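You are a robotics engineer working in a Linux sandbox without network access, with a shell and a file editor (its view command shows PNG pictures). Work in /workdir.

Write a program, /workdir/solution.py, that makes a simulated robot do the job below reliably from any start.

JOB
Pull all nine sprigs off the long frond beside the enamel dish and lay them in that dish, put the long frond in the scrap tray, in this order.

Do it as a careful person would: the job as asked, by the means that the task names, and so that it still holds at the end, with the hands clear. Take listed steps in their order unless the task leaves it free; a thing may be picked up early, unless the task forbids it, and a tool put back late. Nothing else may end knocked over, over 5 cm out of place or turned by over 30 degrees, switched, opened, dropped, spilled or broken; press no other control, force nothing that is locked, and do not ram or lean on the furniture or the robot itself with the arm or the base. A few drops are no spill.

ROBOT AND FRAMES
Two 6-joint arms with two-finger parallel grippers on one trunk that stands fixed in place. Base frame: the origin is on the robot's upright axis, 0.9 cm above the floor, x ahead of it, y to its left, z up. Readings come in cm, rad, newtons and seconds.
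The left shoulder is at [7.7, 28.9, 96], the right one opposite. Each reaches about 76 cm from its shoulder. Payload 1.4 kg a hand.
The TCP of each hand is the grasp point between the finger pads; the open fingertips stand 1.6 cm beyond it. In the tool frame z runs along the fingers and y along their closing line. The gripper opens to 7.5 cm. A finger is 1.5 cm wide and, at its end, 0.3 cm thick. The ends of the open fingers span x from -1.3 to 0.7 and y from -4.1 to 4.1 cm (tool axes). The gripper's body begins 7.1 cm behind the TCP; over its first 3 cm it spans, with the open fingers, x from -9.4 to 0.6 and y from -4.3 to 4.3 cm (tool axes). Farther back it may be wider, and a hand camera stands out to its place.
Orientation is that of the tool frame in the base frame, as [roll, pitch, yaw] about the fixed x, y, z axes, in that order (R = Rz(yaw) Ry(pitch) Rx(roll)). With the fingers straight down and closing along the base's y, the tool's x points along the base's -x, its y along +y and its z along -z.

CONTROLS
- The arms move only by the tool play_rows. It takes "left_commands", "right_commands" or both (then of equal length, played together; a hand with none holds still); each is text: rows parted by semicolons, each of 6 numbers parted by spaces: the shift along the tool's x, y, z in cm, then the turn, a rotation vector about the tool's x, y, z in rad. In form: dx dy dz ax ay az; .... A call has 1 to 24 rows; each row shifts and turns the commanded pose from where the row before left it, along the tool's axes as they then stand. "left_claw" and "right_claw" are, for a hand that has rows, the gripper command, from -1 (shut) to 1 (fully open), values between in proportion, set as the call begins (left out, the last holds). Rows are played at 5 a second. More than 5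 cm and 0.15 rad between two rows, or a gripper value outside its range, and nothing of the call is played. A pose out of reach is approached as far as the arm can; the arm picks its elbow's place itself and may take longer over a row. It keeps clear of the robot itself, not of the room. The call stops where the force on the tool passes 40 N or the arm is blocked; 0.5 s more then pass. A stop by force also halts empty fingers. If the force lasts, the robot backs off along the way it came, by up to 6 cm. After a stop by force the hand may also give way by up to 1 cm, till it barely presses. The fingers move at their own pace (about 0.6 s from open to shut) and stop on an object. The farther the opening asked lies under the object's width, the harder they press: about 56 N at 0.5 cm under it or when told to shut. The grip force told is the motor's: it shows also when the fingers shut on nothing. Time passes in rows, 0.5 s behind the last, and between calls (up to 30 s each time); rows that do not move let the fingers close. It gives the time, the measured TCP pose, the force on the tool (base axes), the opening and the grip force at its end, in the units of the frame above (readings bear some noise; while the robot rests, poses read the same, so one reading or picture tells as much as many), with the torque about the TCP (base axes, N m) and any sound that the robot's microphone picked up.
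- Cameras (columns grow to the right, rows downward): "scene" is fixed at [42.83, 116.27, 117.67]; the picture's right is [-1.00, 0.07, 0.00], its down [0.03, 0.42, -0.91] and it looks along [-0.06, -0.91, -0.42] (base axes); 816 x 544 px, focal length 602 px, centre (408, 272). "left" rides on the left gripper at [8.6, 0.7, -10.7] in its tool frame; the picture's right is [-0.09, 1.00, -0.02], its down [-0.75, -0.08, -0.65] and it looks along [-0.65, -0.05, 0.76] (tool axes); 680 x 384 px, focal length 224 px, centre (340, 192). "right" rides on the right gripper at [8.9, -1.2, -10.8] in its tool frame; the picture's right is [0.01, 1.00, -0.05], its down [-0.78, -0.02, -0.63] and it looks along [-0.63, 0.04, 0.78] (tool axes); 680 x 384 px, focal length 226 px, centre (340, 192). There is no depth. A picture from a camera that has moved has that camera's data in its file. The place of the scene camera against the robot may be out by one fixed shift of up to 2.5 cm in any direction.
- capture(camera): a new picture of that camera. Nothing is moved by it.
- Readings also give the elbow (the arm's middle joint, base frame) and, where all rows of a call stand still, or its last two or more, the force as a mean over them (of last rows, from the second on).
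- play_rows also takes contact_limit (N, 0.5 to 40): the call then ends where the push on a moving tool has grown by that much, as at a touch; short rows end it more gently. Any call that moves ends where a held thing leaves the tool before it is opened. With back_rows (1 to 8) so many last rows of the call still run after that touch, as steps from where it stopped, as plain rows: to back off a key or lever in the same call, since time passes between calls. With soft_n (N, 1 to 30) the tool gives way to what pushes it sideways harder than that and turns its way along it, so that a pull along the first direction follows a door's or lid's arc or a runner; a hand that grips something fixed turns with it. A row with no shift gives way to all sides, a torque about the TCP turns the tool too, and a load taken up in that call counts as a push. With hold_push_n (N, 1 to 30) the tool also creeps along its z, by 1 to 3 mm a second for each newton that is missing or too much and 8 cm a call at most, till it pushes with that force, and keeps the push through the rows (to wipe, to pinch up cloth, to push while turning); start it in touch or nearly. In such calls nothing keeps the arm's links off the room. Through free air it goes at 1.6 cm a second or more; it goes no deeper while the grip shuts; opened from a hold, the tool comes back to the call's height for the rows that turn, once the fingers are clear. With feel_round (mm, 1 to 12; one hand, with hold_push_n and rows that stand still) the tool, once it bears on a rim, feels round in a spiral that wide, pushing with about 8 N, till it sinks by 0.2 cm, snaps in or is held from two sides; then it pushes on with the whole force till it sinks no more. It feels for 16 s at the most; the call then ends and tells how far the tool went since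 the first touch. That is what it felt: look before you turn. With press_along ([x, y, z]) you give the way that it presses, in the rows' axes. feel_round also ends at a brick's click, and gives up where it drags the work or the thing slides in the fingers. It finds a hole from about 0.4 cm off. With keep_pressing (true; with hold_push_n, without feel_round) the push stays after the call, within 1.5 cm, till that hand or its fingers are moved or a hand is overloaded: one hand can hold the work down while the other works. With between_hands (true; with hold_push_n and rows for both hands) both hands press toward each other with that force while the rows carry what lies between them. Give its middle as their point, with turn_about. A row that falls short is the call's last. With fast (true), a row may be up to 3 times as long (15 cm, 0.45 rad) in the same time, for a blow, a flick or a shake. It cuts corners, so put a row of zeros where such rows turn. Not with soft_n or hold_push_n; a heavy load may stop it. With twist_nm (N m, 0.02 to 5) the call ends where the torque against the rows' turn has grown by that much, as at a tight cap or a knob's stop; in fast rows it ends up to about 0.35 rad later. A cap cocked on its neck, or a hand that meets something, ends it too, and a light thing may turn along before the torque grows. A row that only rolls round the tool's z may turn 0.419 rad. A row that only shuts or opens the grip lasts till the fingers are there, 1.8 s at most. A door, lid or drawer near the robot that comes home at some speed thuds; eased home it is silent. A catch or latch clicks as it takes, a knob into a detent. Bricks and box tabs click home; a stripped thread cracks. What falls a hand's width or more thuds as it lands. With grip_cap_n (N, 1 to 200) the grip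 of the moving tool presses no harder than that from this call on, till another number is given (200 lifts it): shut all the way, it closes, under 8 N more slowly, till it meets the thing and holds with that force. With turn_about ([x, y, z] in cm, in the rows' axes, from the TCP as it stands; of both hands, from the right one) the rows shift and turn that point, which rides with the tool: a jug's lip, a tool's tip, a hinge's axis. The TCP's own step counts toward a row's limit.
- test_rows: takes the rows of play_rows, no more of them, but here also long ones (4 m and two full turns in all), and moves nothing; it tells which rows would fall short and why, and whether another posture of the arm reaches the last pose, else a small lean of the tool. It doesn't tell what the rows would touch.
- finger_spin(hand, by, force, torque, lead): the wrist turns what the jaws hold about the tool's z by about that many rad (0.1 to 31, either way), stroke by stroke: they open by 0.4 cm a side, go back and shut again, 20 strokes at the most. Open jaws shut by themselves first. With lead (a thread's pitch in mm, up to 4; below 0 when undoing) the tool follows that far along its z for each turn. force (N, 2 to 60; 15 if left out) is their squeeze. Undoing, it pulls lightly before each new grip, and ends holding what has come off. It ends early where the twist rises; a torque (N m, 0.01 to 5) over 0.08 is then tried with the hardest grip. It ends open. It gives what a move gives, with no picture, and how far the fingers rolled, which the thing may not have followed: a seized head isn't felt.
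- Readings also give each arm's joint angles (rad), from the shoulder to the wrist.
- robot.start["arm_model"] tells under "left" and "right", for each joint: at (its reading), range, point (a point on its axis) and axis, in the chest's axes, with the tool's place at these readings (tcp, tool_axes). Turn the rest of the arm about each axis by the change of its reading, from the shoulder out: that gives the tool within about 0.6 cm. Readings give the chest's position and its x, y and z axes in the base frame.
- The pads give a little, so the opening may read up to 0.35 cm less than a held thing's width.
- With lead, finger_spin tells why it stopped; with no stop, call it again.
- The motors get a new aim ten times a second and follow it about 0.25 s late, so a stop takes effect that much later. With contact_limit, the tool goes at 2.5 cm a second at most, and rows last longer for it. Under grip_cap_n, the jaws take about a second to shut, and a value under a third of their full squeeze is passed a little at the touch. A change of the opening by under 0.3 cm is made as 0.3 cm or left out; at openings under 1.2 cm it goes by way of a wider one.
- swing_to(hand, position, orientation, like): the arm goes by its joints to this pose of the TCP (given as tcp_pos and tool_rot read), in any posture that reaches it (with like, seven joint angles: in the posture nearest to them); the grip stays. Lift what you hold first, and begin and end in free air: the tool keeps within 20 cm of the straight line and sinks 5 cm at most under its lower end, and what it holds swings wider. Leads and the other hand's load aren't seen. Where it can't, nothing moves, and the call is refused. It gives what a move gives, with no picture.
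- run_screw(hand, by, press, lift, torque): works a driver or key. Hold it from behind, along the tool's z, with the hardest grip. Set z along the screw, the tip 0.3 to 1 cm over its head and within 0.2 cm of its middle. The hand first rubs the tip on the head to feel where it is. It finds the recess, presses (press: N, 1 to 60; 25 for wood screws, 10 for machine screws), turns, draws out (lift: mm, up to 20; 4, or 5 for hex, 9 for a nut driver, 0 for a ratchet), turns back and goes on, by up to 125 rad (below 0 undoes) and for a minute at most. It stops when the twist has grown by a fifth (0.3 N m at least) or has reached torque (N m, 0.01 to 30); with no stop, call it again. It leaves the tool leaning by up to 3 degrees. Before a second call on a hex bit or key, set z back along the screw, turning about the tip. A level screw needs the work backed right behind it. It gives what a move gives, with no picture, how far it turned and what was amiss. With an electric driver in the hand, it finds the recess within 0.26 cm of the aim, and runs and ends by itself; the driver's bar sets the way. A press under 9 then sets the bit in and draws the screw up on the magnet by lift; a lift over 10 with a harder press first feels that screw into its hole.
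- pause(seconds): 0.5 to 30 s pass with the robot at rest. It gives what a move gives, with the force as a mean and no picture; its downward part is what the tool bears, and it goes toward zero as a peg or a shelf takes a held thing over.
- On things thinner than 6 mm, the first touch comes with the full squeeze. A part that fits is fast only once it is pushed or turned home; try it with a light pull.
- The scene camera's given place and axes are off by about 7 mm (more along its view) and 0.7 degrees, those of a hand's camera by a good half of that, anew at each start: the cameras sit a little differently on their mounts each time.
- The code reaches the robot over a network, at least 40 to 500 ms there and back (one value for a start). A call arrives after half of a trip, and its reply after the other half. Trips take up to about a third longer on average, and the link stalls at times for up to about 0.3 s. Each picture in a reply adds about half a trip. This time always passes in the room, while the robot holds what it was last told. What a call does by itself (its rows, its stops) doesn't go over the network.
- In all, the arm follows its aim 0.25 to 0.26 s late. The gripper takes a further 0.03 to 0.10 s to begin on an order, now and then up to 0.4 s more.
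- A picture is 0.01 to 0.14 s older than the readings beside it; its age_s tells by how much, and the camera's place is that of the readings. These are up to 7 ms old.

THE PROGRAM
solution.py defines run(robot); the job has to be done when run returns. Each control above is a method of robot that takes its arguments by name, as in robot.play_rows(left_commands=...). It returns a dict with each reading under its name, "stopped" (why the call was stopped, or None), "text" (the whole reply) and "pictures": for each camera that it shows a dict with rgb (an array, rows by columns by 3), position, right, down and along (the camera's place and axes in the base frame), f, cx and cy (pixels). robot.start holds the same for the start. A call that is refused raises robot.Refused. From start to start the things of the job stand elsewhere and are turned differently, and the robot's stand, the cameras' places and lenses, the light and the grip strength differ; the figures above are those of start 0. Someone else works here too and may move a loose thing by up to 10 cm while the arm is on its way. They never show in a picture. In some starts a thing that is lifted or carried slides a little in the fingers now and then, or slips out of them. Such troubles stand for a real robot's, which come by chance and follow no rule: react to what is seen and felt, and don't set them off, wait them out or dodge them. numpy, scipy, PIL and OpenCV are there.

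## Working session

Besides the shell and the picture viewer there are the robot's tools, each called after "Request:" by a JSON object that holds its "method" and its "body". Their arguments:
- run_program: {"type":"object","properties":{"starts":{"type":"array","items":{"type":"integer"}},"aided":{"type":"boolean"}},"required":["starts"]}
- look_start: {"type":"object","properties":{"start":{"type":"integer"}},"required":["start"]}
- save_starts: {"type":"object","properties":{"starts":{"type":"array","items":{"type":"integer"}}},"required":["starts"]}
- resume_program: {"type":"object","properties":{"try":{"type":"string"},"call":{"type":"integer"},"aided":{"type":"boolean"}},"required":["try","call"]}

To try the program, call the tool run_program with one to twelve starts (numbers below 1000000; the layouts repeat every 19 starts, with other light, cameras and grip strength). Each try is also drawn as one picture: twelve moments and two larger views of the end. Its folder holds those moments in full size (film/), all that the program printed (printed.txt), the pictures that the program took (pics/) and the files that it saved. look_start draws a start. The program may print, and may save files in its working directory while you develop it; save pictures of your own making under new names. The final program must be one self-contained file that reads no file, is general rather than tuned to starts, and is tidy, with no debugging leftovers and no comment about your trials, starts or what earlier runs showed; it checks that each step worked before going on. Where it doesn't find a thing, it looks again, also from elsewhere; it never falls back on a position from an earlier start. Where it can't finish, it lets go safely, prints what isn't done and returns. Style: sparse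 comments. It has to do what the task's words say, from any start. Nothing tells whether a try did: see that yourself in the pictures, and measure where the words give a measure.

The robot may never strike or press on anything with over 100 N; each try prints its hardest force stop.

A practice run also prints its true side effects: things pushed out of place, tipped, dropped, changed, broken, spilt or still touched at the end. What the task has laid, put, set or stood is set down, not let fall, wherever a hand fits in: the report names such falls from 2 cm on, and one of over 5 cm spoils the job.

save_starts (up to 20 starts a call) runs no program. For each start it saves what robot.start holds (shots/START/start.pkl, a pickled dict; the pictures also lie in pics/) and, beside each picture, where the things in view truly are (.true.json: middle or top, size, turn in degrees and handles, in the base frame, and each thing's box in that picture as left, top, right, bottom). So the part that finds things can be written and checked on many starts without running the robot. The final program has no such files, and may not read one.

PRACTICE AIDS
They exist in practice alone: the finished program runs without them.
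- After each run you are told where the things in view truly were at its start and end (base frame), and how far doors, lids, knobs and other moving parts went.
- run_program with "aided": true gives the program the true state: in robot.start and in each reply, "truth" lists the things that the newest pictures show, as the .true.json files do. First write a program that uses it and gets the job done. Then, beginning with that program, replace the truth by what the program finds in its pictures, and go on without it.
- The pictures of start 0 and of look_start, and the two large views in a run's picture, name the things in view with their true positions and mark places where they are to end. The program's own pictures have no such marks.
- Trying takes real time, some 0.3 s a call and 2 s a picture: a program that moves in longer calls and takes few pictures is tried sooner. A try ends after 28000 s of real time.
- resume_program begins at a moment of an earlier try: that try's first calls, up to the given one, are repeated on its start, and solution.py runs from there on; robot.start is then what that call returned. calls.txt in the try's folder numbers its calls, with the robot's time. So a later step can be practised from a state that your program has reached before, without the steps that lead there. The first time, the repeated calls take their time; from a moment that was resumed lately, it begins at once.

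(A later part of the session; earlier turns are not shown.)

```bash
cd /workdir; cat parts/p6*
```

```text
# ---------------------------------------------------------------- the job

SPRIG_GRIP, FIRST_STEM_GRIP, STEM_GRIP = 1.5, 7, 45
# How far the frond may be from its expected pose: along, across, up; roll, pitch, yaw.
SLIGHT_DOUBT = np.array([0.8, 0.8, 0.5, 0.05, 0.03, 0.04])
WIDE_DOUBT = np.array([2.0, 2.0, 2.0, 0.15, 0.1, 0.1])
MOST_STEPS, MOST_SETBACKS_IN_A_ROW, MOST_TRIES = 70, 5, 3


class Job:
    def __init__(self, robot):
        self.left, self.right = Arm(robot, "left"), Arm(robot, "right")
        self.left.other, self.right.other = self.right, self.left
        self.site = Site()
        self.dish, self.tray = self.site.dish, self.site.tray
        self.frond = self.holder = self.placing = self.load = None
        self.attached = list(range(len(SPRIG_ROOTS)))
        self.tries = np.zeros(len(SPRIG_ROOTS))
        self.laid = self.setbacks = 0
        self.located = self.gathered = False

    @property
    def bench(self):
        return self.dish.pose.p[2]

    @property
    def frond_pose(self):
        """While a hand holds the frond, its placing is kept in that hand's frame."""
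        return self.holder.pose @ self.placing if self.holder else self.placing

    @property
    def scrapped(self):
        if self.holder or not (self.gathered and self.located):
            return False
        ends = (self.tray.pose.inverse @ self.placing)([[0, 0, 0], [STEM_LENGTH, 0, 0]])
        return self.tray.edge_distance(ends).max() < 0 and ends[:, 2].max() < self.tray.height / 2

    def set_frond(self, pose, holder):
        self.holder, self.placing = holder, holder.pose.inverse @ pose if holder else pose

    def check_hold(self):
        if self.holder and self.holder.empty:
            self.set_frond(self.holder.last_full @ self.placing, None)
            raise Setback("the frond slipped out of the hand")

    # ---- finding things

    def find_dish(self):
        arm, heights = self.left, (71, 73, 75, 77, 79)
        pose = None if self.setbacks else self.dish.find(arm.look(), heights)
        for y in (10, 35, -10):
            pose = pose or self.dish.find(arm.look_at([45, y, 75], 0, 36), heights)
        if pose is None:
            raise Setback("the dish wasn't found")
        views = arm.calibrate([arm.look_at(pose.p, yaw, height + 2 * self.setbacks)
                               for yaw, height in ((-0.7, 26), (0, 30), (0.5, 26))])
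        poses = [self.dish.find(view, heights) for view in views]
        if None in poses:
            raise Setback("the dish wasn't seen from every side")
        skew, self.dish.pose = wrist_skew(views, poses)
        arm.skew = arm.skew + skew
        note("dish", truth_error(self.dish.pose, name="enamel dish"))  #dbg

    def find_tray(self):
        arm, height = self.left, 30 + 2 * self.setbacks
        for beyond in (41, 52, 30):
            self.tray.pose = self.tray.find(arm.look_at(self.dish.pose.p + [0, beyond, 0], 0, height + 3), [self.bench])
            if self.tray.pose and self.tray.follow(arm.look_at(self.tray.pose.p, self.tray.pose.yaw - np.pi / 2, height)):
                note("tray", truth_error(self.tray.pose, name="scrap tray"))  #dbg
                return
        self.tray.pose = None
        raise Setback("the scrap tray wasn't found")

    def search_frond(self, near):
        """Rough pose of the lying frond, and the arm that looks at it."""
        for aside in (0, -13, 13, -30, 30):
            spot = lifted(near[:2] + [0, aside], self.bench)
            arm = self.left if spot[1] > 0 and self.frond else self.right
            if abs(arm.other.pose.p[1] - spot[1]) < 35:
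                arm.other.park(self.bench + 20)
            view = arm.look_at(spot, 0, 30 + 2 * self.setbacks, 0.4)
            if self.frond:
                self.follow_nearer_vessel(view)
            self.dish.mark_clutter(view)
            rough = spot_frond(view, spot, self.attached, self.placing and self.placing.yaw)
            if rough:
                return rough, arm
        raise Setback("the frond wasn't found")

    def learn_frond(self):
        rough, arm = self.search_frond(self.dish.pose.p - [0, 40, 0])
        middle = rough([18, 0, 0])
        rough = spot_frond(arm.look_at(middle, rough.yaw - 1.0, 28), middle, self.attached)
        if rough is None:
            raise Setback("the frond wasn't found")
        stations = ((0, (5, 16, 26, 36)), (-np.pi / 2, (31, 13)), (-np.pi, (35, 25, 15, 4)))
        views = [arm.look_at(rough([along, 0, 0]), rough.yaw + turn, 20, 0.4)
                 for turn, places in stations for along in places]
        self.frond = Frond(arm.calibrate(views), rough)
        arm.skew = arm.skew + self.frond.skew
        self.set_frond(self.frond.pose, None)
        self.located = True
        row = self.tray.pose.p - middle
        self.site.strip = Pose.level(self.dish.pose.p, np.arctan2(row[1], row[0]))
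        note("learnt", truth_error(self.frond.pose))  #dbg

    def locate_frond(self):
        self.placing, arm = self.search_frond(self.placing(STEM_MIDDLE))
        view = arm.look_at(self.placing(STEM_MIDDLE), self.placing.yaw % np.pi - np.pi / 2, 26)
        self.follow_nearer_vessel(view)
        for _ in range(2):
            self.sight_frond(view, wide=True)
            if not self.attached:
                self.placing = self.site.resting_pose(self.placing)
        self.located = True
        note("located", truth_error(self.placing), "in tray frame", (self.tray.pose.inverse @ self.placing)([[0, 0, 0], [33, 0, 0]]).ravel(), "tray", truth_error(self.tray.pose, name="scrap tray"))  #dbg

    def sight_frond(self, view, wide=False, least_fit=0.6):
        """Bring the frond's pose, and the list of its sprigs, up to date from a picture."""
        self.check_hold()
        self.dish.mark_clutter(view)
        about = self.placing.inverse(FINGERTIP) if self.holder else STEM_MIDDLE
        guesses = [self.attached] + [self.sprigs_seen(view)] * bool(self.holder)
        for sprigs in guesses:
            doubt = WIDE_DOUBT if wide else SLIGHT_DOUBT
            if not sprigs:  # a bare stem shows neither its height nor, from close by, a shift along it
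                doubt = doubt * [1 if wide else 0.02, 1, 0.02, 0.02, 0.02, 1]
            pose, fit = self.frond.track(view, self.frond_pose, sprigs, about, doubt)
            note("    sight", fit, "x", self.frond.last[0][:3], np.degrees(self.frond.last[0][3:]).round(1), truth_error(pose), "tilt", np.degrees(pose.R[2, :2]).round(1))  #dbg
            if fit > least_fit:
                self.set_frond(pose, self.holder)
                if self.sprigs_seen(view) != self.attached: note("ATTACHED", self.attached, "->", self.sprigs_seen(view), self.frond.leafiness(view, self.frond_pose))  #dbg
                self.attached = self.sprigs_seen(view)
                return
        raise Setback("the frond isn't where it was expected")

    def sprigs_seen(self, view):
        return [sprig for sprig, leafy in enumerate(self.frond.leafiness(view, self.frond_pose))
                if (not leafy < 0.1 if sprig in self.attached else leafy > 0.25 and self.tries[sprig] < MOST_TRIES)]

    def follow_nearer_vessel(self, view):
        min(self.dish, self.tray, key=lambda vessel: np.linalg.norm(vessel.pose.p - view.tool.p)).follow(view)

    def follow_dish(self, arm, view):
        """Keep up with the dish; if it has gone from the picture, look from higher up."""
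        if not self.dish.follow(view):
            for aside in (0, 12, -12):
                if self.dish.follow(arm.look_at(self.dish.pose.p + [0, aside, 0], 0, 28)):
                    raise Setback("the dish was moved")
            raise Setback("the dish wasn't found")

    def survey(self):
        """Draw the frond back, and look over it and the dish from above."""
        self.draw_back()
        view = self.left.look_at(self.dish.pose([-15, 1, 0]), self.site.strip.yaw - 1.7, 33, 0.44)
        self.follow_dish(self.left, view)
        self.dish.take_stock(view)
        self.check_hold()
        try:
            self.sight_frond(view)
        except Setback:
            if self.setbacks < 1 and self.attached:
                self.sight_frond(self.holder.look(), wide=True)
                self.sight_frond(view)
            elif len(self.attached) > 2:
                raise
        return view

    # ---- handling the frond

    def line_up(self, arm, grasp, above, within):
        """Bring the hand to a height over a grasp on the frond, by its own camera."""
        goal = (self.frond_pose @ grasp.tool).shifted(above * UP)
        # A lying frond may have been pushed along, so that one pair of sprigs passes for the next.
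        least_fit = 0.86 - 0.04 * self.setbacks if self.attached and not self.holder else 0.6
        for _ in range(5):
            arm.settle(goal, within=0.68 * within)
            self.sight_frond(arm.look(), least_fit=least_fit)
            goal = (self.frond_pose @ grasp.tool).shifted(above * UP)
            miss = goal.inverse(arm.pose(FINGERTIP)) - FINGERTIP
            note("   line_up", above, miss, np.degrees(rotvec(goal.R.T @ arm.pose.R)).round(1))  #dbg
            if abs(miss[1]) < within and np.linalg.norm(miss) < 2.5 * within:
                return goal
        raise Setback(f"the {arm.side} hand didn't come into line")

    def close_in(self, arm, grasp, above=0.0):
        arm.settle(self.line_up(arm, grasp, 3.0, 0.6), within=0.2, tries=2)
        self.line_up(arm, grasp, above, 0.15)

    def grip_stem(self, arm):
        pose = self.frond_pose
        if not 0.1 < arm.grip(FIRST_STEM_GRIP) < 1.0:
            raise Setback(f"the {arm.side} hand missed the stem")
        note("   width", arm.opening)  #dbg
        return pose

    def pick_up_frond(self):
        pose, self.located = self.frond_pose, False
        options = [(grasp.cost + 10, self.right, grasp) for grasp in butt_grasps()]
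        if not self.attached:
            options += [(grasp.cost + 5 * (not self.site.is_clear((pose @ grasp.tool).shifted(UP), grasp.opening)),
                         self.left, grasp) for grasp in middle_grasps() if self.left.slack(pose @ grasp.tool) > 0
                        and self.site.plan_scrapping(self.left, grasp.tool)]
        options = [(cost, arm, grasp) for cost, arm, grasp in options if arm.slack((pose @ grasp.tool).shifted(2 * UP)) > 0.03]
        if not options:
            raise Setback("the frond is out of reach")
        _, arm, grasp = min(options, key=lambda option: option[0])
        note("pick", arm.side, grasp.tips, grasp.tool.R[:, 2])  #dbg
        if np.linalg.norm(arm.other.pose.p - pose(grasp.tips)) < 45:
            arm.other.park(self.bench + 20)
        arm.move((pose @ grasp.tool).shifted(6 * UP))
        arm.open(grasp.opening)
        self.close_in(arm, grasp, 0.4)
        arm.touch_down((self.frond_pose @ grasp.tool).p[2] - 0.6)
        self.set_frond(self.grip_stem(arm), arm)
        tip_up = -0.03 * bool(self.attached) * pose.R[:, 1]
        arm.move(arm.aim.turned(tip_up, arm.aim(FINGERTIP)).shifted(1.5 * UP), 3)
        arm.grip(STEM_GRIP)
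        arm.shift(max(self.bench + CARRY_HEIGHT - self.frond_pose(grasp.tips * [1, 0, 0])[2], 0) * UP)
        self.sight_frond(arm.look())

    def carry_frond(self, pose):
        """Level the frond at the new height where it is, then take it there."""
        now, hold = self.frond_pose, self.placing.inverse
        if now([[0, 0, 0], [STEM_LENGTH, 8, 0], [STEM_LENGTH, -8, 0]])[:, 2].min() < pose.p[2] - 0.8:
            self.holder.settle(Pose.level(lifted(now.p[:2], pose.p[2]), now.yaw) @ hold, within=0.4, tries=2)
        self.holder.settle(pose @ hold, 12, within=0.3, tries=2)

    def draw_back(self):
        if self.holder is self.right:
            rest = self.site.plan_rest(self.holder, self.placing.inverse)
            if np.linalg.norm(rest.p - self.frond_pose.p) > 4:
                self.carry_frond(rest)

    def plan_meeting(self, grasps):
        outline = self.frond.outline(self.attached)
        return self.site.plan_meeting(self.holder, self.placing, self.holder.other, grasps, outline)

    def meet(self, pose, grasp):
        """Bring the frond to a pose and the free hand over the grasp; who makes room goes first."""
        arm = self.holder.other
        note("MEET", arm.side, self.attached[-1:], "cost", grasp.cost, "at", self.dish.pose.inverse(pose(grasp.tips)), np.degrees(pose.yaw), "tips", grasp.tips, np.degrees(hand_yaw(grasp.tool)), grasp.tool.R[2, :2], "w", grasp.width, grasp.opening)  #dbg
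        nearing = ((pose @ self.placing.inverse).p - self.holder.pose.p) @ (arm.pose.p - self.holder.pose.p) > 0
        tool = pose @ grasp.tool
        over_tip = None if self.attached else arm.viewpoint(pose([STEM_LENGTH, 0, 0]), hand_yaw(tool), 23)
        if not nearing:
            self.carry_frond(pose)
        # Coming from the same side to the look and to the grasp takes up the joints' play alike.
        arm.move(over_tip.shifted(4 * pose.R[:, 0]) if over_tip else tool.shifted(5 * UP))
        arm.open(grasp.opening)
        if nearing:
            self.carry_frond(pose)
        if over_tip:
            arm.move(over_tip)
            self.sight_frond(arm.look(), wide=True)
        self.close_in(arm, grasp)

    def hand_over(self, grasps):
        giver, taker = self.holder, self.holder.other
        plan = self.plan_meeting(grasps)
        if plan is None:
            raise Setback("the hands can't meet on the stem")
        self.meet(*plan[1:])
        if self.setbacks:
            taker.shift(-0.7 * min(self.setbacks, 2) * UP)
        pose = self.grip_stem(taker)
        taker.grip(STEM_GRIP)
        self.set_frond(pose, taker)
        giver.open(3)
        giver.shift(8 * np.sign((giver.pose.p - taker.pose.p) @ pose.R[:, 0]) * pose.R[:, 0] + 7 * UP, 8)

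    def take_butt_back(self):
        self.hand_over(air_grasps([2.1], (-0.85, -0.7)))

    # ---- sprigs

    def pluck(self):
        self.survey()
        if not self.attached:
            return
        arm, sprig = self.left, self.attached[-1]
        hull, others = self.frond.hulls[sprig], self.frond.outline(self.attached[:-1])
        plan = self.plan_meeting(edge_grasps(hull, self.frond.leaves[sprig].mean(0)[:2], others, (0, -0.15, 0.15, -0.3, 0.3)))
        note("plan", sprig, plan and plan[0])  #dbg
        steep_hold = self.placing.R[2, 0] < 0.6
        if sprig < 6 and steep_hold and (plan is None or plan[0] > 12):
            bare = max(self.frond.hulls[i][:, 0].max() for i in self.attached) + 5
            return self.hand_over(air_grasps([min(bare + more, STEM_LENGTH - 1.5) for more in (0, 3, 6, 9)], (0.3, 0.5)))
        if plan is None:
            raise Setback("the hands can't meet at the next sprig")
        _, pose, grasp = plan
        self.meet(pose, grasp)
        if sprig in self.attached and self.pull_off(sprig):
            self.load = arm, grasp, hull
        else:
            raise Setback("no sprig came away in the fingers")

    def pull_off(self, sprig):
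        """Pinch the sprig between the left fingers and pull it up, or else outward, till it pops off."""
        arm = self.left
        start, pops = arm.aim, arm.pops
        outward = self.frond_pose.R @ lifted(unit(SPRIG_MIDDLES[sprig] - SPRIG_ROOTS[sprig]))
        self.tries[sprig] += 1
        arm.grip(SPRIG_GRIP * self.tries[sprig])
        width = arm.opening  #dbg
        for pull in (1.9 * UP, 3.0 * UP, 0 * UP, 3.5 * outward, 0 * UP):
            if arm.pops == pops and not arm.empty:
                arm.move(start.shifted(pull), 3)
        if arm.pops > pops or (arm.empty and self.tries[sprig] > 1):
            self.attached.remove(sprig)
        note("   width", width, arm.opening, "pull", arm.aim.p - start.p)  #dbg
        if arm.pops == pops or arm.empty:
            return False
        arm.move(start.shifted(1.8 * outward + 3 * UP), 4)
        self.tries[sprig] = MOST_TRIES
        return True

    def lay(self):
        arm, grasp, hull = self.load

        def check_load():
            if arm.opening < 0.3:
                self.load = None
                raise Setback("a sprig slipped out of the hand")

        check_load()
        self.draw_back()
        if self.holder is None:
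            arm.other.park(self.bench + 20)
        place = self.site.plan_laying(arm, grasp, hull)
        if place is None:
            raise Setback("no place in the dish is within reach")
        note("  LAY", place(FINGERTIP), np.degrees(hand_yaw(self.dish.pose @ place)), place.R[2, 2])  #dbg
        planned = self.dish.pose @ place
        arm.move(Pose(lifted(planned.p[:2], self.bench + 8), planned.R), 12)
        arm.settle(planned.shifted(3.3 * UP), within=0.6)
        self.follow_dish(arm, arm.look())
        tool = self.dish.pose @ place
        if np.linalg.norm(tool.p - planned.p) > 2.5:
            raise Setback("the dish was moved")
        arm.settle(tool.shifted(3.3 * UP), within=0.35, tries=2)
        arm.settle(tool, within=0.3, tries=1)
        check_load()
        note("   release", arm.pose.p - tool.p, arm.opening)  #dbg
        self.load = None
        self.laid += 1
        arm.open(max(arm.opening + 1.0, grasp.width + 0.4))
        arm.shift(7 * UP, 8)

    def gather(self):
        """Look for a sprig that has come to lie outside the dish, and pick it up."""
        if self.holder is self.left:
            self.bring_stem()
        arm = self.holder.other
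        view = self.survey() if arm is self.left else arm.look_at(self.dish.pose.p, 0, 28, 0.42)
        if self.attached:
            return
        leaves = self.site.stray_leaves(view, self.dish.pose.p, 21)
        for along in (-26, -46):
            if leaves is None and self.laid < len(SPRIG_ROOTS):
                spot = self.site.strip([along, 0, 0])
                view = arm.look_at(spot, 0, 28, 0.42) if arm is self.right else view
                leaves = self.site.stray_leaves(view, spot, 18)
        if leaves is None:
            self.gathered = True
        elif not self.pick_up_sprig(arm, leaves):
            if arm is self.right:
                raise Setback("a loose sprig is out of reach")
            self.take_stem_over()

    def pick_up_sprig(self, arm, leaves):
        """False if the arm can't reach it."""
        bench = Pose(self.bench * UP)
        rim = self.dish.pose(self.dish.edge)
        grasp = None
        for height in (10, 4.5, 4.5):
            hull, middle = convex(leaves[:, :2]), leaves[:, :2].mean(0)
            grasps = edge_grasps(hull, middle, rim, (0, -0.15, 0.15)) or edge_grasps(hull, middle, rim[:0])
            note("STRAY", arm.side, self.dish.pose.inverse(leaves.mean(0)), len(leaves), len(grasps))  #dbg
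            grasps.sort(key=lambda way: way.cost + (3 * np.abs(way.tool.R - grasp.tool.R).max() if grasp else 0))
            grasp = next((way for way in grasps if arm.slack(bench @ way.tool) > 0.06
                          and self.site.is_clear((bench @ way.tool).shifted(3 * UP), way.opening)), None)
            if grasp is None:
                return False
            arm.open(grasp.opening)
            arm.settle((bench @ grasp.tool).shifted(height * UP), 12, within=0.3)
            leaves = self.site.stray_leaves(arm.look(), lifted(middle, self.bench), 4)
            if leaves is None:
                raise Setback("a loose sprig went out of sight")
        tool = bench @ grasp.tool
        on_rim = self.dish.edge_distance(self.dish.pose.inverse(tool.p)) < 2.5
        arm.settle(tool.shifted((3.5 if on_rim else 1.2) * UP), within=0.3, tries=1)
        arm.touch_down(tool.p[2])
        if arm.grip(SPRIG_GRIP) < 0.5:
            raise Setback("the fingers shut on no sprig")
        self.load = arm, grasp, hull
        self.laid -= self.laid == len(SPRIG_ROOTS)
        arm.shift((self.bench + 8 - arm.pose.p[2]) * UP)
        return True

    # ---- the stem

    def take_stem_over(self):
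        grasps = air_grasps(STEM_LENGTH / 2 + np.arange(0, 10, 3), (0.3, 0.15, 0.45))
        self.hand_over([grasp for grasp in grasps if self.site.plan_scrapping(self.left, grasp.tool)])

    def bring_stem(self):
        """Carry the stem to where the camera sees the tray's near end; gives the tool's pose in the tray."""
        arm, hold, strip = self.left, self.placing.inverse, self.site.strip
        place = self.site.plan_scrapping(arm, hold)
        if place is None:
            raise Setback("the scrap tray is out of reach")
        self.right.park(self.bench + 20)
        short = self.tray.pose @ place.shifted([-14, 0, 5.5])
        if np.linalg.norm(short.p - arm.pose.p) > 3:
            arm.settle(Pose(lifted(arm.pose.p[:2], short.p[2]), arm.aim.R), within=0.4, tries=2)
        for along, yaw in ((-6, -np.pi / 2), (6, -0.5)):
            turning = strip @ Pose.level([along, 5, 0], yaw) @ upright(hold)
            if hand_yaw(turning) - hand_yaw(arm.pose) > 0.3 and strip.inverse(arm.pose.p)[0] < along:
                arm.move(Pose(lifted(turning.p[:2], short.p[2] + 0.4), turning.R), 12)
        arm.settle(short, 10, within=0.6, tries=1)
        self.check_hold()
        return place

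    def scrap_stem(self):
        arm, place = self.left, self.bring_stem()
        planned = self.tray.pose @ place
        if not self.tray.follow(arm.look()):
            self.tray.follow(arm.look_at(self.tray.pose([-6, 0, 0]), self.tray.pose.yaw - 1.0, 34))
            raise Setback("the scrap tray wasn't where it was expected")
        note("tray", truth_error(self.tray.pose, name="scrap tray"), "stem", truth_error(self.frond_pose))  #dbg
        tool = self.tray.pose @ place
        if np.linalg.norm(tool.p - planned.p) > 3:
            raise Setback("the scrap tray was moved")
        arm.settle(tool.shifted(5.5 * UP), 10, within=0.25)
        arm.settle(tool.shifted(0.4 * UP), within=0.3, tries=1)
        arm.touch_down(tool.p[2] - 0.3)
        note("stem", truth_error(self.frond_pose))  #dbg
        self.check_hold()
        self.set_frond(self.frond_pose, None)
        arm.open(2.0)
        arm.shift(8 * UP, 8)

    # ---- the order of work

    def next_step(self):
        if self.frond is None:
            return self.learn_frond if self.tray.pose else self.find_tray if self.dish.pose else self.find_dish
        if self.load:
            return self.lay
        if self.holder is None:
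            return self.pick_up_frond if self.located else self.locate_frond
        if self.attached:
            return self.pluck if self.holder is self.right else self.take_butt_back
        if not self.gathered:
            return self.gather
        return self.scrap_stem if self.holder is self.left else self.take_stem_over

    def back_off(self):
        for arm in (self.left, self.right):
            laden = self.load and self.load[0] is arm
            rise = self.bench + (8 if laden else 14) - arm.pose.p[2] if self.dish.pose else 0
            if arm is not self.holder and rise > 1:
                if not laden:
                    arm.open(max(arm.opening, 2.5))
                arm.shift(rise * UP, 8)

    def work(self):
        for _ in range(MOST_STEPS):
            try:
                self.check_hold()
                if self.setbacks:
                    self.back_off()
                note("==", self.next_step().__name__)  #dbg
                self.next_step()()
                self.setbacks = 0
            except Setback as setback:
                note("SETBACK", setback)  #dbg
                self.setbacks += 1
                if self.setbacks > MOST_SETBACKS_IN_A_ROW:
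                    raise
            if self.scrapped:
                return
        raise Setback("too many steps had to be repeated")

    def let_go(self):
        """Set down whatever the hands hold, and take them clear."""
        self.back_off()
        with contextlib.suppress(Setback):
            self.draw_back()
        for arm in {self.holder, self.load and self.load[0]} - {None}:
            arm.shift(min(self.bench + 5.5 - arm.pose.p[2], 0) * UP)
            arm.touch_down(self.bench + 2)
            arm.open(arm.opening + 1.5)
        self.holder = self.load = None
        self.back_off()


def run(robot):
    job = Job(robot)
    STATE["job"] = job  #dbg
    try:
        job.work()
    except (Setback, robot.Refused) as trouble:
        note("FAILED", trouble)  #dbg
        sprigs = "" if job.gathered else "not all sprigs are in the dish, and "
        print(f"Not done: {sprigs}the frond isn't in the scrap tray ({trouble}).")
        with contextlib.suppress(Setback, robot.Refused):
            job.let_go()
```

```bash
cd /workdir; cat parts/p3* parts/p4*
```

```text
# ---------------------------------------------------------------- camera calibration, dish and tray

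def fingertip_shift(views):
    """How far the camera sits from its stated mount, judged by the wide-open fingertips."""
    view, per_cm = views[0], 40
    light = np.max([v.light for v in views], 0)
    tips, rays = [], []
    for side in (-1, 1):
        tip = np.array([0.5, side * (view.opening / 2 + 0.13), FINGERTIP[2]])
        grid = tip + plane_grid((-3, 3), (-4, 3), per_cm)[..., [2, 0, 1]]
        patch = np.exp(np.nan_to_num(view.sample(light, view.tool(grid)), nan=1.0))
        across, along, _ = np.moveaxis(plane_grid((-1, 1), (-1.4, 0.5), per_cm), -1, 0)
        wedge = (along < 0) & (np.abs(across - 0.1 * side * along) < 0.15 - 0.25 * along)
        fit = cv2.matchTemplate(np.minimum(patch, 2.2), -blur(wedge, 3), cv2.TM_CCOEFF_NORMED)
        _, score, _, (left, top) = cv2.minMaxLoc(fit)
        window = np.s_[top:top + wedge.shape[0], left:left + wedge.shape[1]]
        level = (np.median(patch[window][wedge]) + np.median(patch[window][along > 0.2])) / 2
        parts, _ = ndimage.label(patch[window] < level)
        finger = grid[window][parts == np.bincount(parts[wedge], minlength=2)[1:].argmax() + 1]
        if score < 0.7 or len(finger) == 0:
            return None
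        end = finger[finger[:, 2] > finger[:, 2].max() - 0.15]
        tips.append(tip)
        rays.append(np.r_[end[:, :2].mean(0), end[:, 2].max()])
    camera = view.tool.inverse(view.camera.p)
    across = [np.eye(3) - np.outer(ray, ray) for ray in unit(rays - camera)]
    return np.linalg.solve(sum(across), sum(a @ tip for a, tip in zip(across, tips))) - camera


def best_placement(image, grid, template, yaws, favour=1.0):
    """Slide and turn template(xy), which is centred on the origin, over an image of a plane grid."""
    step = grid[0, 1, 0] - grid[0, 0, 0]
    half = int(28 / step)
    patch = np.dstack(np.meshgrid(*[step * np.arange(-half, half + 1)] * 2))
    padded = cv2.copyMakeBorder(np.float32(np.nan_to_num(image)), *[half] * 4, cv2.BORDER_CONSTANT)
    best = (-np.inf, None, 0.0)
    for yaw in yaws:
        weights = np.float32(template(patch @ rot(yaw * UP)[:2, :2]))
        _, score, _, (column, row) = cv2.minMaxLoc(favour * cv2.matchTemplate(padded, weights, cv2.TM_CCORR))
        if score > best[0]:
            best = (score, grid[row, column], yaw)
    return best[0], Pose.level(*best[1:])


class Vessel:
    """A shallow rounded box; its frame lies under its middle, with x along its length."""

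    floor = 0.4

    def __init__(self, half, corner, height):
        self.half, self.corner, self.height, self.pose = np.array(half), corner, height, None
        points, normals, inner = [], [], lifted(self.half - corner)
        for quarter in range(4):
            out, along = heading(quarter * np.pi / 2), heading((quarter + 1) * np.pi / 2)
            first, last = (out - along) * inner, (out + along) * inner
            line = np.linspace(first, last, int(np.linalg.norm(last - first) / 0.6))
            bend = [heading((quarter + part) * np.pi / 2) for part in (0.25, 0.5, 0.75)]
            points += list(line) + [last] * len(bend)
            normals += [out] * len(line) + bend
        self.normals = np.array(normals)
        self.edge = np.array(points) + corner * self.normals + height * UP

    def edge_distance(self, xy):
        beyond = np.abs(xy[..., :2]) - self.half + self.corner
        return np.linalg.norm(np.maximum(beyond, 0), axis=-1) + np.minimum(beyond.max(-1), 0) - self.corner

    def find(self, view, heights, x_range=(15, 80), y_range=(-35, 100)):
        """Search a stretch of the bench at the given heights; None if the vessel isn't seen."""
        found = []
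        for z in heights:
            grid = plane_grid(x_range, y_range, 2, z)
            found.append(best_placement(self.evidence(view, grid), grid, self.template,
                                        np.radians(np.arange(10, 171, 4))))
        fits = (self.fit(view, pose, tilt=0.05, lift=3.0) for _, pose in sorted(found, key=lambda item: -item[0]))
        return next((pose for pose in fits if pose), None)

    def follow(self, view):
        """Bring the known pose up to date from a picture; False if the vessel isn't seen."""
        seen = self.fit(view, self.pose) or self.find(view, [self.pose.p[2]])
        if seen is None or abs(seen.p[2] - self.pose.p[2]) > 1.5:
            note("   vessel not seen", type(self).__name__, getattr(self, "last", [])[:3])  #dbg
            return False
        seen = seen.turned(np.cross(seen.R[:, 2], UP), view.tool.p)
        self.pose = Pose.level(seen.p, seen.yaw)
        return True

    def fit(self, view, pose, tilt=0.02, lift=0.7):
        """Draw a pose onto the vessel's edge in a picture; None if too little of the edge agrees."""
        points, normals = self.edge, self.normals
        spread = np.array([3.0, 3.0, lift, tilt, tilt, 0.1])

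        def moved(x):
            return pose.turned(x[3:] * spread[3:], view.tool.p).shifted(x[:3] * spread[:3])

        x = np.zeros(6)
        for search in (2.6, 1.4, 0.7):
            now = moved(x)
            offsets = np.arange(-search, search, 0.04)
            response = self.edge_response(view, now(points[:, None] + offsets[:, None] * normals[:, None]))
            in_view = np.isfinite(response[:, np.abs(offsets) < 0.5]).all(1)
            response = np.nan_to_num(response)
            seen = in_view & (response.max(1) > 1)
            if seen.sum() < 30:
                return None
            near_peak = np.abs(offsets - offsets[response.argmax(1), None]) < 0.4
            weight = np.maximum(response - response.max(1, keepdims=True) / 2, 1e-9) * near_peak
            edge = view.pixels(now(points + (weight @ offsets / weight.sum(1))[:, None] * normals))[seen]
            along = view.pixels(now(points + 0.1 * np.cross(UP, normals))) - view.pixels(now(points))
            across = unit(along[:, ::-1] * [1, -1])[seen]

            def misses(x):
                return dot(view.pixels(moved(x)(points[seen])) - edge, across)

            x = least_squares(lambda x: np.r_[softened(misses(x), 2.5 * search) / 1.5, x], x).x
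        agree = np.abs(misses(x)) < 2.0
        sides = np.abs(normals[seen][agree]).sum(0)[:2]
        self.last = (agree.sum(), in_view.sum(), np.abs(misses(x))[agree].mean().round(2), edge[agree])  #dbg
        return moved(x) if agree.sum() > 0.78 * in_view.sum() and sides.min() > 7 else None


class Dish(Vessel):
    """Known by its blue rim."""

    PER_CM, REACH = 5, 24

    def __init__(self):
        super().__init__((14.35, 9.85), 2.4, 2.9)
        self.grid = plane_grid(*[(-self.REACH, self.REACH)] * 2, self.PER_CM, self.floor + SPRIG_HEIGHT / 2)
        self.leafy = np.zeros(self.grid.shape[:2], bool)
        self.free = np.full(self.leafy.shape, 99.0)

    def take_stock(self, view):
        """Note where leaves lie in the dish."""
        leaf = view.sample(view.unhidden(view.leaf), self.pose(self.grid))
        self.leafy = np.where(np.isnan(leaf), self.leafy, leaf > 0.55) & (self.edge_distance(self.grid) < -0.8)
        covered = cv2.morphologyEx(np.uint8(self.leafy), cv2.MORPH_OPEN, disc(1))
        covered = cv2.morphologyEx(covered, cv2.MORPH_CLOSE, disc(4))
        self.free = np.minimum(cv2.distanceTransform(1 - covered, cv2.DIST_L2, 5) / self.PER_CM, 99)

    def room(self, points):
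        """Distance from points in the dish's frame to the nearest leaf that lies in it."""
        cells = np.round((points[..., :2] + self.REACH) * self.PER_CM)
        cells = np.clip(cells, 0, len(self.free) - 1).astype(int)
        return self.free[cells[..., 1], cells[..., 0]]

    def mark_clutter(self, view):
        rays = view.rays(np.dstack(np.indices(view.leaf.shape)[::-1])) @ self.pose.R
        camera = self.pose.inverse(view.camera.p)
        slopes = rays[..., :2] / np.maximum(-rays[..., 2:], 0.2)
        room = self.room(camera[:2] + slopes * (camera[2] - self.grid[0, 0, 2]))
        view.clutter = room < 0.6 + 0.7 * np.linalg.norm(slopes, axis=-1)

    def rim(self, view):
        ridge = cv2.morphologyEx(view.blue, cv2.MORPH_TOPHAT, disc(9))
        return view.unhidden(np.minimum(ridge / 0.1, (view.blue + 0.2) / 0.1), 3)

    def evidence(self, view, grid):
        bold = cv2.dilate(np.uint8(self.rim(view) > 1.8), disc(1))
        return blur(np.nan_to_num(view.sample(bold, grid + self.height * UP)), 1.5)

    def template(self, xy):
        distance = np.abs(self.edge_distance(xy))
        return (distance < 0.6) - 0.2 * ((distance > 2) & (distance < 4))

    def edge_response(self, view, lines):
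        return view.sample(self.rim(view), lines)


class Tray(Vessel):
    """Known by its dark grey shape on the bench."""

    def __init__(self):
        super().__init__((18.87, 5.87), 1.5, 3.5)

    def evidence(self, view, grid):
        signs = (0.85 - view.light) / 0.4, (view.blue + 0.17) / 0.1, (0.2 - view.green) / 0.1
        grey = np.where(view.near_hand, np.nan, np.clip(signs, 0, 1).prod(0))
        return view.sample(grey, grid + self.height / 2 * UP) - 0.5

    def template(self, xy):
        distance = self.edge_distance(xy)
        return (distance < 0) - 1.2 * ((distance > 1.5) & (distance < 4.5))

    def edge_response(self, view, lines):
        """The step to the lighter bench or, where the wall's outside shows, the light rim above it."""
        light = view.sample(np.where(view.near_hand, np.nan, view.light), lines)
        step = ndimage.gaussian_filter1d(light, 3, axis=1, order=1, mode="nearest")
        ridge = light - ndimage.grey_opening(np.nan_to_num(light), (1, 21), mode="nearest")
        facing = dot(unit(view.camera.p - lines.mean(1)), unit(lines[:, -1] - lines[:, 0])) > 0.28
        return np.where(facing[:, None], 12 * ridge, 90 * step)


def wrist_skew(views, poses):
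    """The turn about the wrist's axes that brings sightings of one thing level and together."""
    def misses(x):
        out = [x[:3] / 0.08]
        for view, pose in zip(views, poses):
            pose = pose.turned(x[:3] @ view.wrist_axes, view.tool.p)
            out += [(pose.p - x[3:6]) / 0.3, rotvec(pose.R @ rot(-x[6] * UP)) / 0.012]
        return np.concatenate(out)

    x = least_squares(misses, np.r_[0, 0, 0, poses[-1].p, poses[-1].yaw]).x
    note("   skew", np.degrees(x[:3]), "misses", np.abs(misses(x)).max())  #dbg
    if np.abs(misses(x)).max() > 4:
        raise Setback("the sightings of the dish don't agree")
    return x[:3], Pose.level(x[3:6], x[6])


# ---------------------------------------------------------------- the frond's shape and pose

STEM_LENGTH, STEM_RADIUS, SPRIG_HEIGHT = 33.0, 0.3, 1.8
STEM_MIDDLE = np.array([STEM_LENGTH / 2, 0, STEM_RADIUS])
# Frond frame: from under the butt, x along the stem. Roughly where each sprig joins and has its middle.
SPRIG_ROOTS = np.outer([7.0, 7.0, 14.4, 14.4, 21.9, 21.9, 28.8, 28.8, STEM_LENGTH], [1, 0])
SPRIG_MIDDLES = np.array([[9.5, -5], [9, 5], [17, -4.5], [16.5, 5], [24.5, -4], [25, 4],
                          [32, -3.5], [32, 3], [38, 0]])
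POINTS_PER_CM = 14


def sprig_distances(xy):
    along = unit(SPRIG_MIDDLES - SPRIG_ROOTS)
    offset = xy[..., None, :] - SPRIG_MIDDLES
    return np.linalg.norm(offset - np.clip(dot(offset, along), -1, 1)[..., None] * along, axis=-1)


def spot_frond(view, near, sprigs, yaw=None):
    """Rough pose of a frond with the given sprigs that lies somewhere round a spot on the bench, or None."""
    middle = np.array([STEM_LENGTH / 2, 0, SPRIG_HEIGHT / 3])

    def contrast(inner, outer):
        return inner / max(inner.sum(), 1) - 1.5 * outer / max(outer.sum(), 1)

    def template(xy):
        xy = xy + middle[:2]
        sprig = sprig_distances(xy)[..., sprigs].min(-1, initial=99)
        stem = np.hypot(xy[..., 0] - np.clip(xy[..., 0], 0, STEM_LENGTH), xy[..., 1])
        return np.dstack([contrast(sprig < 1.9, (sprig > 2.9) & (sprig < 6)), contrast(stem < 0.6, (stem > 1) & (stem < 2))])

    grid = near + plane_grid((-32, 32), (-42, 42), 2.5, middle[2])
    evidence = view.sample(blur(np.dstack([view.leaf, view.stalk]) * ~view.clutter[..., None], 1), grid)
    favour = 1 / (1 + (np.linalg.norm(grid - near, axis=-1) / 28) ** 4)
    yaws = np.arange(-np.pi, np.pi, 0.05) if yaw is None else yaw + np.arange(-1.2, 1.2, 0.03)
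    score, pose = best_placement(evidence, grid, template, yaws, favour)
    note("   spot", score, pose.p, np.degrees(pose.yaw))  #dbg
    return pose @ Pose(-middle) if score > (0.35 if sprigs else 0.13) else None


def follow_features(views, grid):
    """Pixels of the same spots in several views, matched on a plane grid; nan where not seen."""
    textures, leaves, masks = [], [], []
    for view in views:
        light = view.sample(view.unhidden(view.light, 2), grid)
        good = np.isfinite(light) & (unit(view.camera.p - grid)[..., 2] > 0.55)
        light = np.where(np.isfinite(light), light, np.nanmedian(light))
        light -= blur(light, 6)
        textures.append(np.uint8(np.clip(128 + 45 * light / np.sqrt(blur(light ** 2, 8) + 1e-3), 0, 255)))
        leaves.append(blur(np.nan_to_num(view.sample(view.leaf, grid)) * good, 3))
        masks.append(cv2.erode(np.uint8(good), disc(7)))
    flow = dict(winSize=(13, 13), maxLevel=2, flags=cv2.OPTFLOW_USE_INITIAL_FLOW)
    steps = np.array([grid[0, 1], grid[1, 0]]) - grid[0, 0]
    tracks = []
    for texture, leaf, mask in zip(textures, leaves, masks):
        spots = cv2.goodFeaturesToTrack(texture, 160, 0.05, 8, mask=mask, blockSize=7)
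        if spots is None:
            continue
        spots, seen = spots[:, 0], []
        for view, other, other_leaf, other_mask in zip(views, textures, leaves, masks):
            shift = np.float32(cv2.minMaxLoc(cv2.matchTemplate(np.pad(other_leaf, 30), leaf, cv2.TM_CCORR))[3]) - 30
            there, found, error = cv2.calcOpticalFlowPyrLK(texture, other, spots, spots + shift, **flow)
            back = cv2.calcOpticalFlowPyrLK(other, texture, there, there - shift, **flow)[0]
            good = (found[:, 0] > 0) & (error[:, 0] < 22) & (np.linalg.norm(back - spots, axis=1) < 0.5)
            good &= ndimage.map_coordinates(other_mask, there.T[::-1], order=0) > 0
            seen.append(np.where(good[:, None], view.pixels(grid[0, 0] + there @ steps), np.nan))
        tracks += [track for track in np.stack(seen, 1) if np.isfinite(track[:, 0]).sum() >= 3]
    if len(tracks) < 100:
        raise Setback("the pictures of the frond don't match")
    return np.array(tracks)


def adjust_cameras(views, stated, tracks, x):
    """Bundle adjustment that keeps the cameras near their stated poses; gives the well-fixed points."""
    seen = np.isfinite(tracks[..., 0])

    def triangulate(x):
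        for view, camera, own in zip(views, stated, x[3:].reshape(-1, 6)):
            turn = 0.07 * x[:3] @ view.wrist_axes + 0.012 * own[:3]
            view.camera = camera.turned(turn, view.tool.p).shifted(0.3 * own[3:])
        rays = np.stack([view.rays(np.nan_to_num(tracks[:, i])) for i, view in enumerate(views)], 1)
        across = (np.eye(3) - rays[..., None] * rays[..., None, :]) * seen[..., None, None]
        centres = np.einsum("tvij,vj->ti", across, [view.camera.p for view in views])
        points = np.linalg.solve(across.sum(1), centres[..., None])[..., 0]
        return points, np.nan_to_num(np.stack([view.pixels(points) for view in views], 1) - tracks)

    def misses(x, tolerance):
        errors = triangulate(x)[1]
        errors = errors / np.sqrt(1 + (errors ** 2).sum((1, 2), keepdims=True) / tolerance ** 2)
        return np.r_[errors[seen].ravel() / 0.4, x]

    for tolerance in (15, 4, 1.1):
        x = least_squares(misses, x, args=(tolerance,), max_nfev=6).x
    points, errors = triangulate(x)
    return x, points[np.abs(errors).max((1, 2)) < 0.6]


def consensus(views, images, grid):
    """What most views see at the points of a grid, and how much they disagree."""
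    samples = np.array([view.sample(image, grid) for view, image in zip(views, images)])
    steepness = np.float32([unit(view.camera.p - grid)[..., 2] for view in views])
    weights = trust = steepness ** 4 * np.isfinite(samples[..., 0]) + 1e-6
    samples = np.nan_to_num(samples)
    for _ in range(3):
        mean = (samples * trust[..., None]).sum(0) / trust.sum(0)[..., None]
        apart = ((samples - mean) ** 2).sum(-1)
        trust = weights / (apart + 0.02)
    return mean, (weights * apart / (apart + 0.04)).sum(0) / weights.sum(0)


class Frond:
    """The leaves of each sprig as points in the frond's frame, learnt from views of it on the bench."""

    def __init__(self, views, rough):
        stated = [view.camera for view in views]
        x = np.zeros(3 + 6 * len(views))
        for _ in range(2):
            tracks = follow_features(views, rough(plane_grid((-5, 45), (-13, 13), 10, 0.5)))
            x, points = adjust_cameras(views, stated, tracks, x)
        note("   BA", len(tracks), len(points), np.degrees(0.07 * x[:3]), np.abs(x[3:]).max())  #dbg
        self.skew = 0.07 * x[:3]
        bench = self.bench_plane(views, points, rough)
        images = [np.dstack([view.unhidden(2 * view.green, 2), view.light]) for view in views]
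        whole = bench(plane_grid((-3, 43), (-11, 11), 4))
        for view, image in zip(views, images):
            image -= np.nanmedian(view.sample(image, whole)[view.sample(view.unhidden(view.leaf), whole) < 0.1], 0)
        self.pose = self.stem_line(views, images, bench)
        self.sweep(views, images)
        cloud = self.cloud(range(len(SPRIG_ROOTS)))
        note("   learnt likeness", np.array([likeness(*compare(view, self.pose, *cloud, 0.1)[2:]) for view in views]))  #dbg
        if min(likeness(*compare(view, self.pose, *cloud, 0.1)[2:]) for view in views) < 0.75:
            raise Setback("the frond moved while it was looked at")

    @staticmethod
    def bench_plane(views, points, rough):
        leafy = np.nanmedian([view.sample(cv2.dilate(view.leaf, disc(4)), points[None])[0] for view in views], 0)
        local = rough.inverse(points[leafy < 0.2]) - [20, 0, 0]
        if len(local) < 10:
            raise Setback("the bench under the frond wasn't made out")

        def misses(k):
            return np.r_[softened((local[:, 2] - local[:, :2] @ k[:2] - k[2]) / 0.1, 1.5), k[:2] / 0.02]

        plane = least_squares(misses, [0, 0, np.median(local[:, 2])]).x
        note("   plane", np.degrees(plane[:2]), plane[2], len(local), np.median(np.abs(misses(plane))))  #dbg
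        return rough @ Pose().turned([plane[1], -plane[0], 0], np.array([20, 0, 0])).shifted(plane[2] * UP)

    @staticmethod
    def stem_line(views, images, bench):
        grid = plane_grid((-6, 30), (-3, 3), 20, STEM_RADIUS)
        colour = consensus(views, images, bench(grid))[0]
        pale_green = np.clip(colour[..., 0], 0, 0.3) * np.clip(2 + colour[..., 1] / 0.25, 0, 1)
        ridge = blur(pale_green, 2)
        ridge -= (np.roll(ridge, 10, 0) + np.roll(ridge, -10, 0)) / 2
        along, columns = grid[0, :, 0], np.arange(grid.shape[1])
        lines = np.array([np.linspace(*ends, len(along)).round().astype(int)
                          for ends in itertools.product(range(len(grid)), repeat=2)])
        rows = lines[ridge[lines, columns].sum(1).argmax()]
        profile = ridge[rows, columns][along < 6]
        end = np.cumsum(profile - np.median(profile[-50:]) / 2).argmin()
        butt, ahead = grid[rows[end], end], grid[rows[-1], -1] - grid[rows[0], 0]
        note("   stem", butt, ridge[rows, columns].mean(), np.median(profile[-50:]))  #dbg
        return bench @ Pose.level(butt - STEM_RADIUS * UP, np.arctan2(ahead[1], ahead[0]))

    def sweep(self, views, images):
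        """Give each spot of the frond the height at which the views agree best on its colour."""
        grid = plane_grid((3, 43), (-11, 11), POINTS_PER_CM)
        least = np.full(grid.shape[:2], np.inf)
        green = np.zeros_like(least)
        for height in np.arange(0, 2.4, 0.12):
            colour, discord = consensus(views, images, self.pose(lifted(grid[..., :2], height)))
            discord = blur(discord, POINTS_PER_CM / 4) + blur(discord, 1) / 4
            better = discord < least
            least[better], green[better], grid[better, 2] = discord[better], colour[better, 0], height
        on_stem = (np.abs(grid[..., 1]) < 0.45) & (grid[..., 0] < STEM_LENGTH)
        leafy = np.uint8(green > np.where(on_stem, 0.8, 0.55) * np.percentile(green, 95))
        leafy = cv2.morphologyEx(leafy, cv2.MORPH_OPEN, disc(2)) > 0
        self.debug = grid, green, leafy  #dbg
        points, patch = grid[leafy], ndimage.label(leafy)[0][leafy]
        distance = sprig_distances(points[:, :2])
        votes = np.zeros((patch.max() + 1, len(SPRIG_ROOTS)))
        np.add.at(votes, (patch, distance.argmin(1)), 1)
        owner = np.where(votes[patch] > 0.25 * votes[patch].max(1, keepdims=True), distance, np.inf).argmin(1)
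        self.leaves = [points[(owner == i) & (distance[:, i] < 4.3)] for i in range(len(SPRIG_ROOTS))]
        if min(len(leaves) for leaves in self.leaves) < 3 * POINTS_PER_CM ** 2:
            raise Setback("not every sprig was seen")
        self.hulls = [convex(np.vstack([leaves[:, :2], root])) for leaves, root in zip(self.leaves, SPRIG_ROOTS)]

    def cloud(self, sprigs):
        """Points on the stem and the given sprigs, the area that each stands for, and which are leaf."""
        along, around = np.meshgrid(np.arange(0, STEM_LENGTH, 0.1), np.linspace(0, 2 * np.pi, 12, endpoint=False))
        radius = STEM_RADIUS * (1 - 0.55 * along / STEM_LENGTH)
        stem = np.dstack([along, radius * np.cos(around), STEM_RADIUS + radius * np.sin(around)]).reshape(-1, 3)
        points = np.vstack([stem] + [self.leaves[i] for i in sprigs])
        areas = np.full(len(points), POINTS_PER_CM ** -2.0)
        areas[:len(stem)] = 0.2 * radius.ravel() / len(around)
        return points, areas, np.arange(len(points)) >= len(stem)

    def outline(self, sprigs):
        stem = np.outer(np.arange(0, STEM_LENGTH, 0.2), [1, 0, 0])
        return np.vstack([stem] + [polygon_points(self.hulls[i]) for i in sprigs])

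    def track(self, view, pose, sprigs, about, spread):
        """Refine a pose until the drawn frond covers the pictured one; also tells how well it does.

        spread is the doubt about the pose: shifts along and turns about the frond's axes at a point.
        """
        cloud, x = self.cloud(sprigs), np.zeros(6)
        for softness in np.geomspace(1.3, 0.1, 16):
            now = pose @ Pose().turned(x[3:], about).shifted(x[:3])
            where, slope, drawn, seen, share = compare(view, now, *cloud, softness)
            change = -np.c_[slope, np.cross(where - about, slope)]
            weight = 80 * share / ((0.25 * drawn.max(initial=0.01)) ** 2 + (seen - drawn) ** 2)
            x += np.linalg.solve(np.diag(spread ** -2) + change.T * weight @ change,
                                 change.T * weight @ (seen - drawn) - x / spread ** 2)
        self.last = [x]  #dbg
        return pose @ Pose().turned(x[3:], about).shifted(x[:3]), likeness(drawn, seen, share)

    def leafiness(self, view, pose):
        """How leafy each sprig's place looks; nan where it is mostly hidden or seen too flatly."""
        image = np.where(view.clutter | view.near_hand, np.nan, view.leaf)
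        values = np.full(len(self.leaves), np.nan)
        for sprig, leaves in enumerate(map(pose, self.leaves)):
            seen = view.sample(image, leaves[None])
            if np.isfinite(seen).mean() > 0.4 and unit(view.camera.p - leaves.mean(0))[2] > 0.55:
                values[sprig] = np.nanmean(seen)
        return values


def polygon_points(corners, step=0.1):
    sides = [np.linspace(a, b, int(np.linalg.norm(b - a) / step) + 1, endpoint=False)
             for a, b in zip(corners, np.roll(corners, -1, 0))]
    return lifted(np.vstack(sides))


def likeness(drawn, seen, share):
    return share @ (drawn * seen) / np.sqrt((share @ drawn ** 2) * (share @ seen ** 2) + 1e-4)


def compare(view, pose, points, areas, is_leaf, softness):
    """Draw a cloud as the view would show it, and blur drawing and picture by softness (cm).

    For pixels near the drawing: their place and the drawing's slope in the cloud's frame,
    both values, and the share that each should have in a fit.
    """
    image, tones = (view.leaf, np.where(is_leaf, 1, 0.35)) if is_leaf.any() else (view.stalk, np.ones(len(points)))
    camera = pose.inverse @ view.camera
    depth = camera.inverse(points)[:, 2]
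    pixels = np.round(view.pixels(pose(points))).astype(int)
    inside = (pixels >= 0).all(1) & (pixels < image.shape[::-1]).all(1) & (depth > 3)
    if not inside.any():
        return np.zeros((0, 3)), np.zeros((0, 3)), np.zeros(0), np.zeros(0), np.zeros(0)
    covers = areas * (view.f / depth) ** 2 * np.where(is_leaf, np.abs(camera.p - points)[:, 2] / depth + 0.1, 1)
    cover, toned, deep = (
        blur(np.bincount(pixels[inside] @ [1, image.shape[1]], (covers * value)[inside], image.size)
             .reshape(image.shape), 0.7) for value in (1, tones, depth))
    drawn = toned / np.maximum(cover, 1)
    clear = np.isfinite(view.uncluttered(image, 2))
    sigma = np.clip(softness * view.f / np.percentile(depth[inside], 20), 1, 20)
    every = np.s_[::int(sigma), ::int(sigma)]
    slope = blur(np.dstack(np.gradient(drawn)[::-1]) * clear[..., None], sigma)[every]
    drawn, seen, cover, deep = np.moveaxis(
        blur(np.dstack([drawn, np.where(clear, image, drawn), cover, deep]), sigma)[every], -1, 0)
    near = (cover > 0.01 * cover.max()) & clear[every]
    rays = (np.argwhere(near)[:, ::-1] * int(sigma) - view.centre) / view.f
    local = lifted(rays, 1.0) * (deep[near] / cover[near])[:, None]
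    slope = np.c_[slope[near], -dot(slope[near], rays)] * view.f / local[:, 2:]
    share = np.linalg.norm(local, axis=1) ** -2
    return camera(local), slope @ camera.R.T, drawn[near], seen[near], share / (share.sum() + 1e-3)
```

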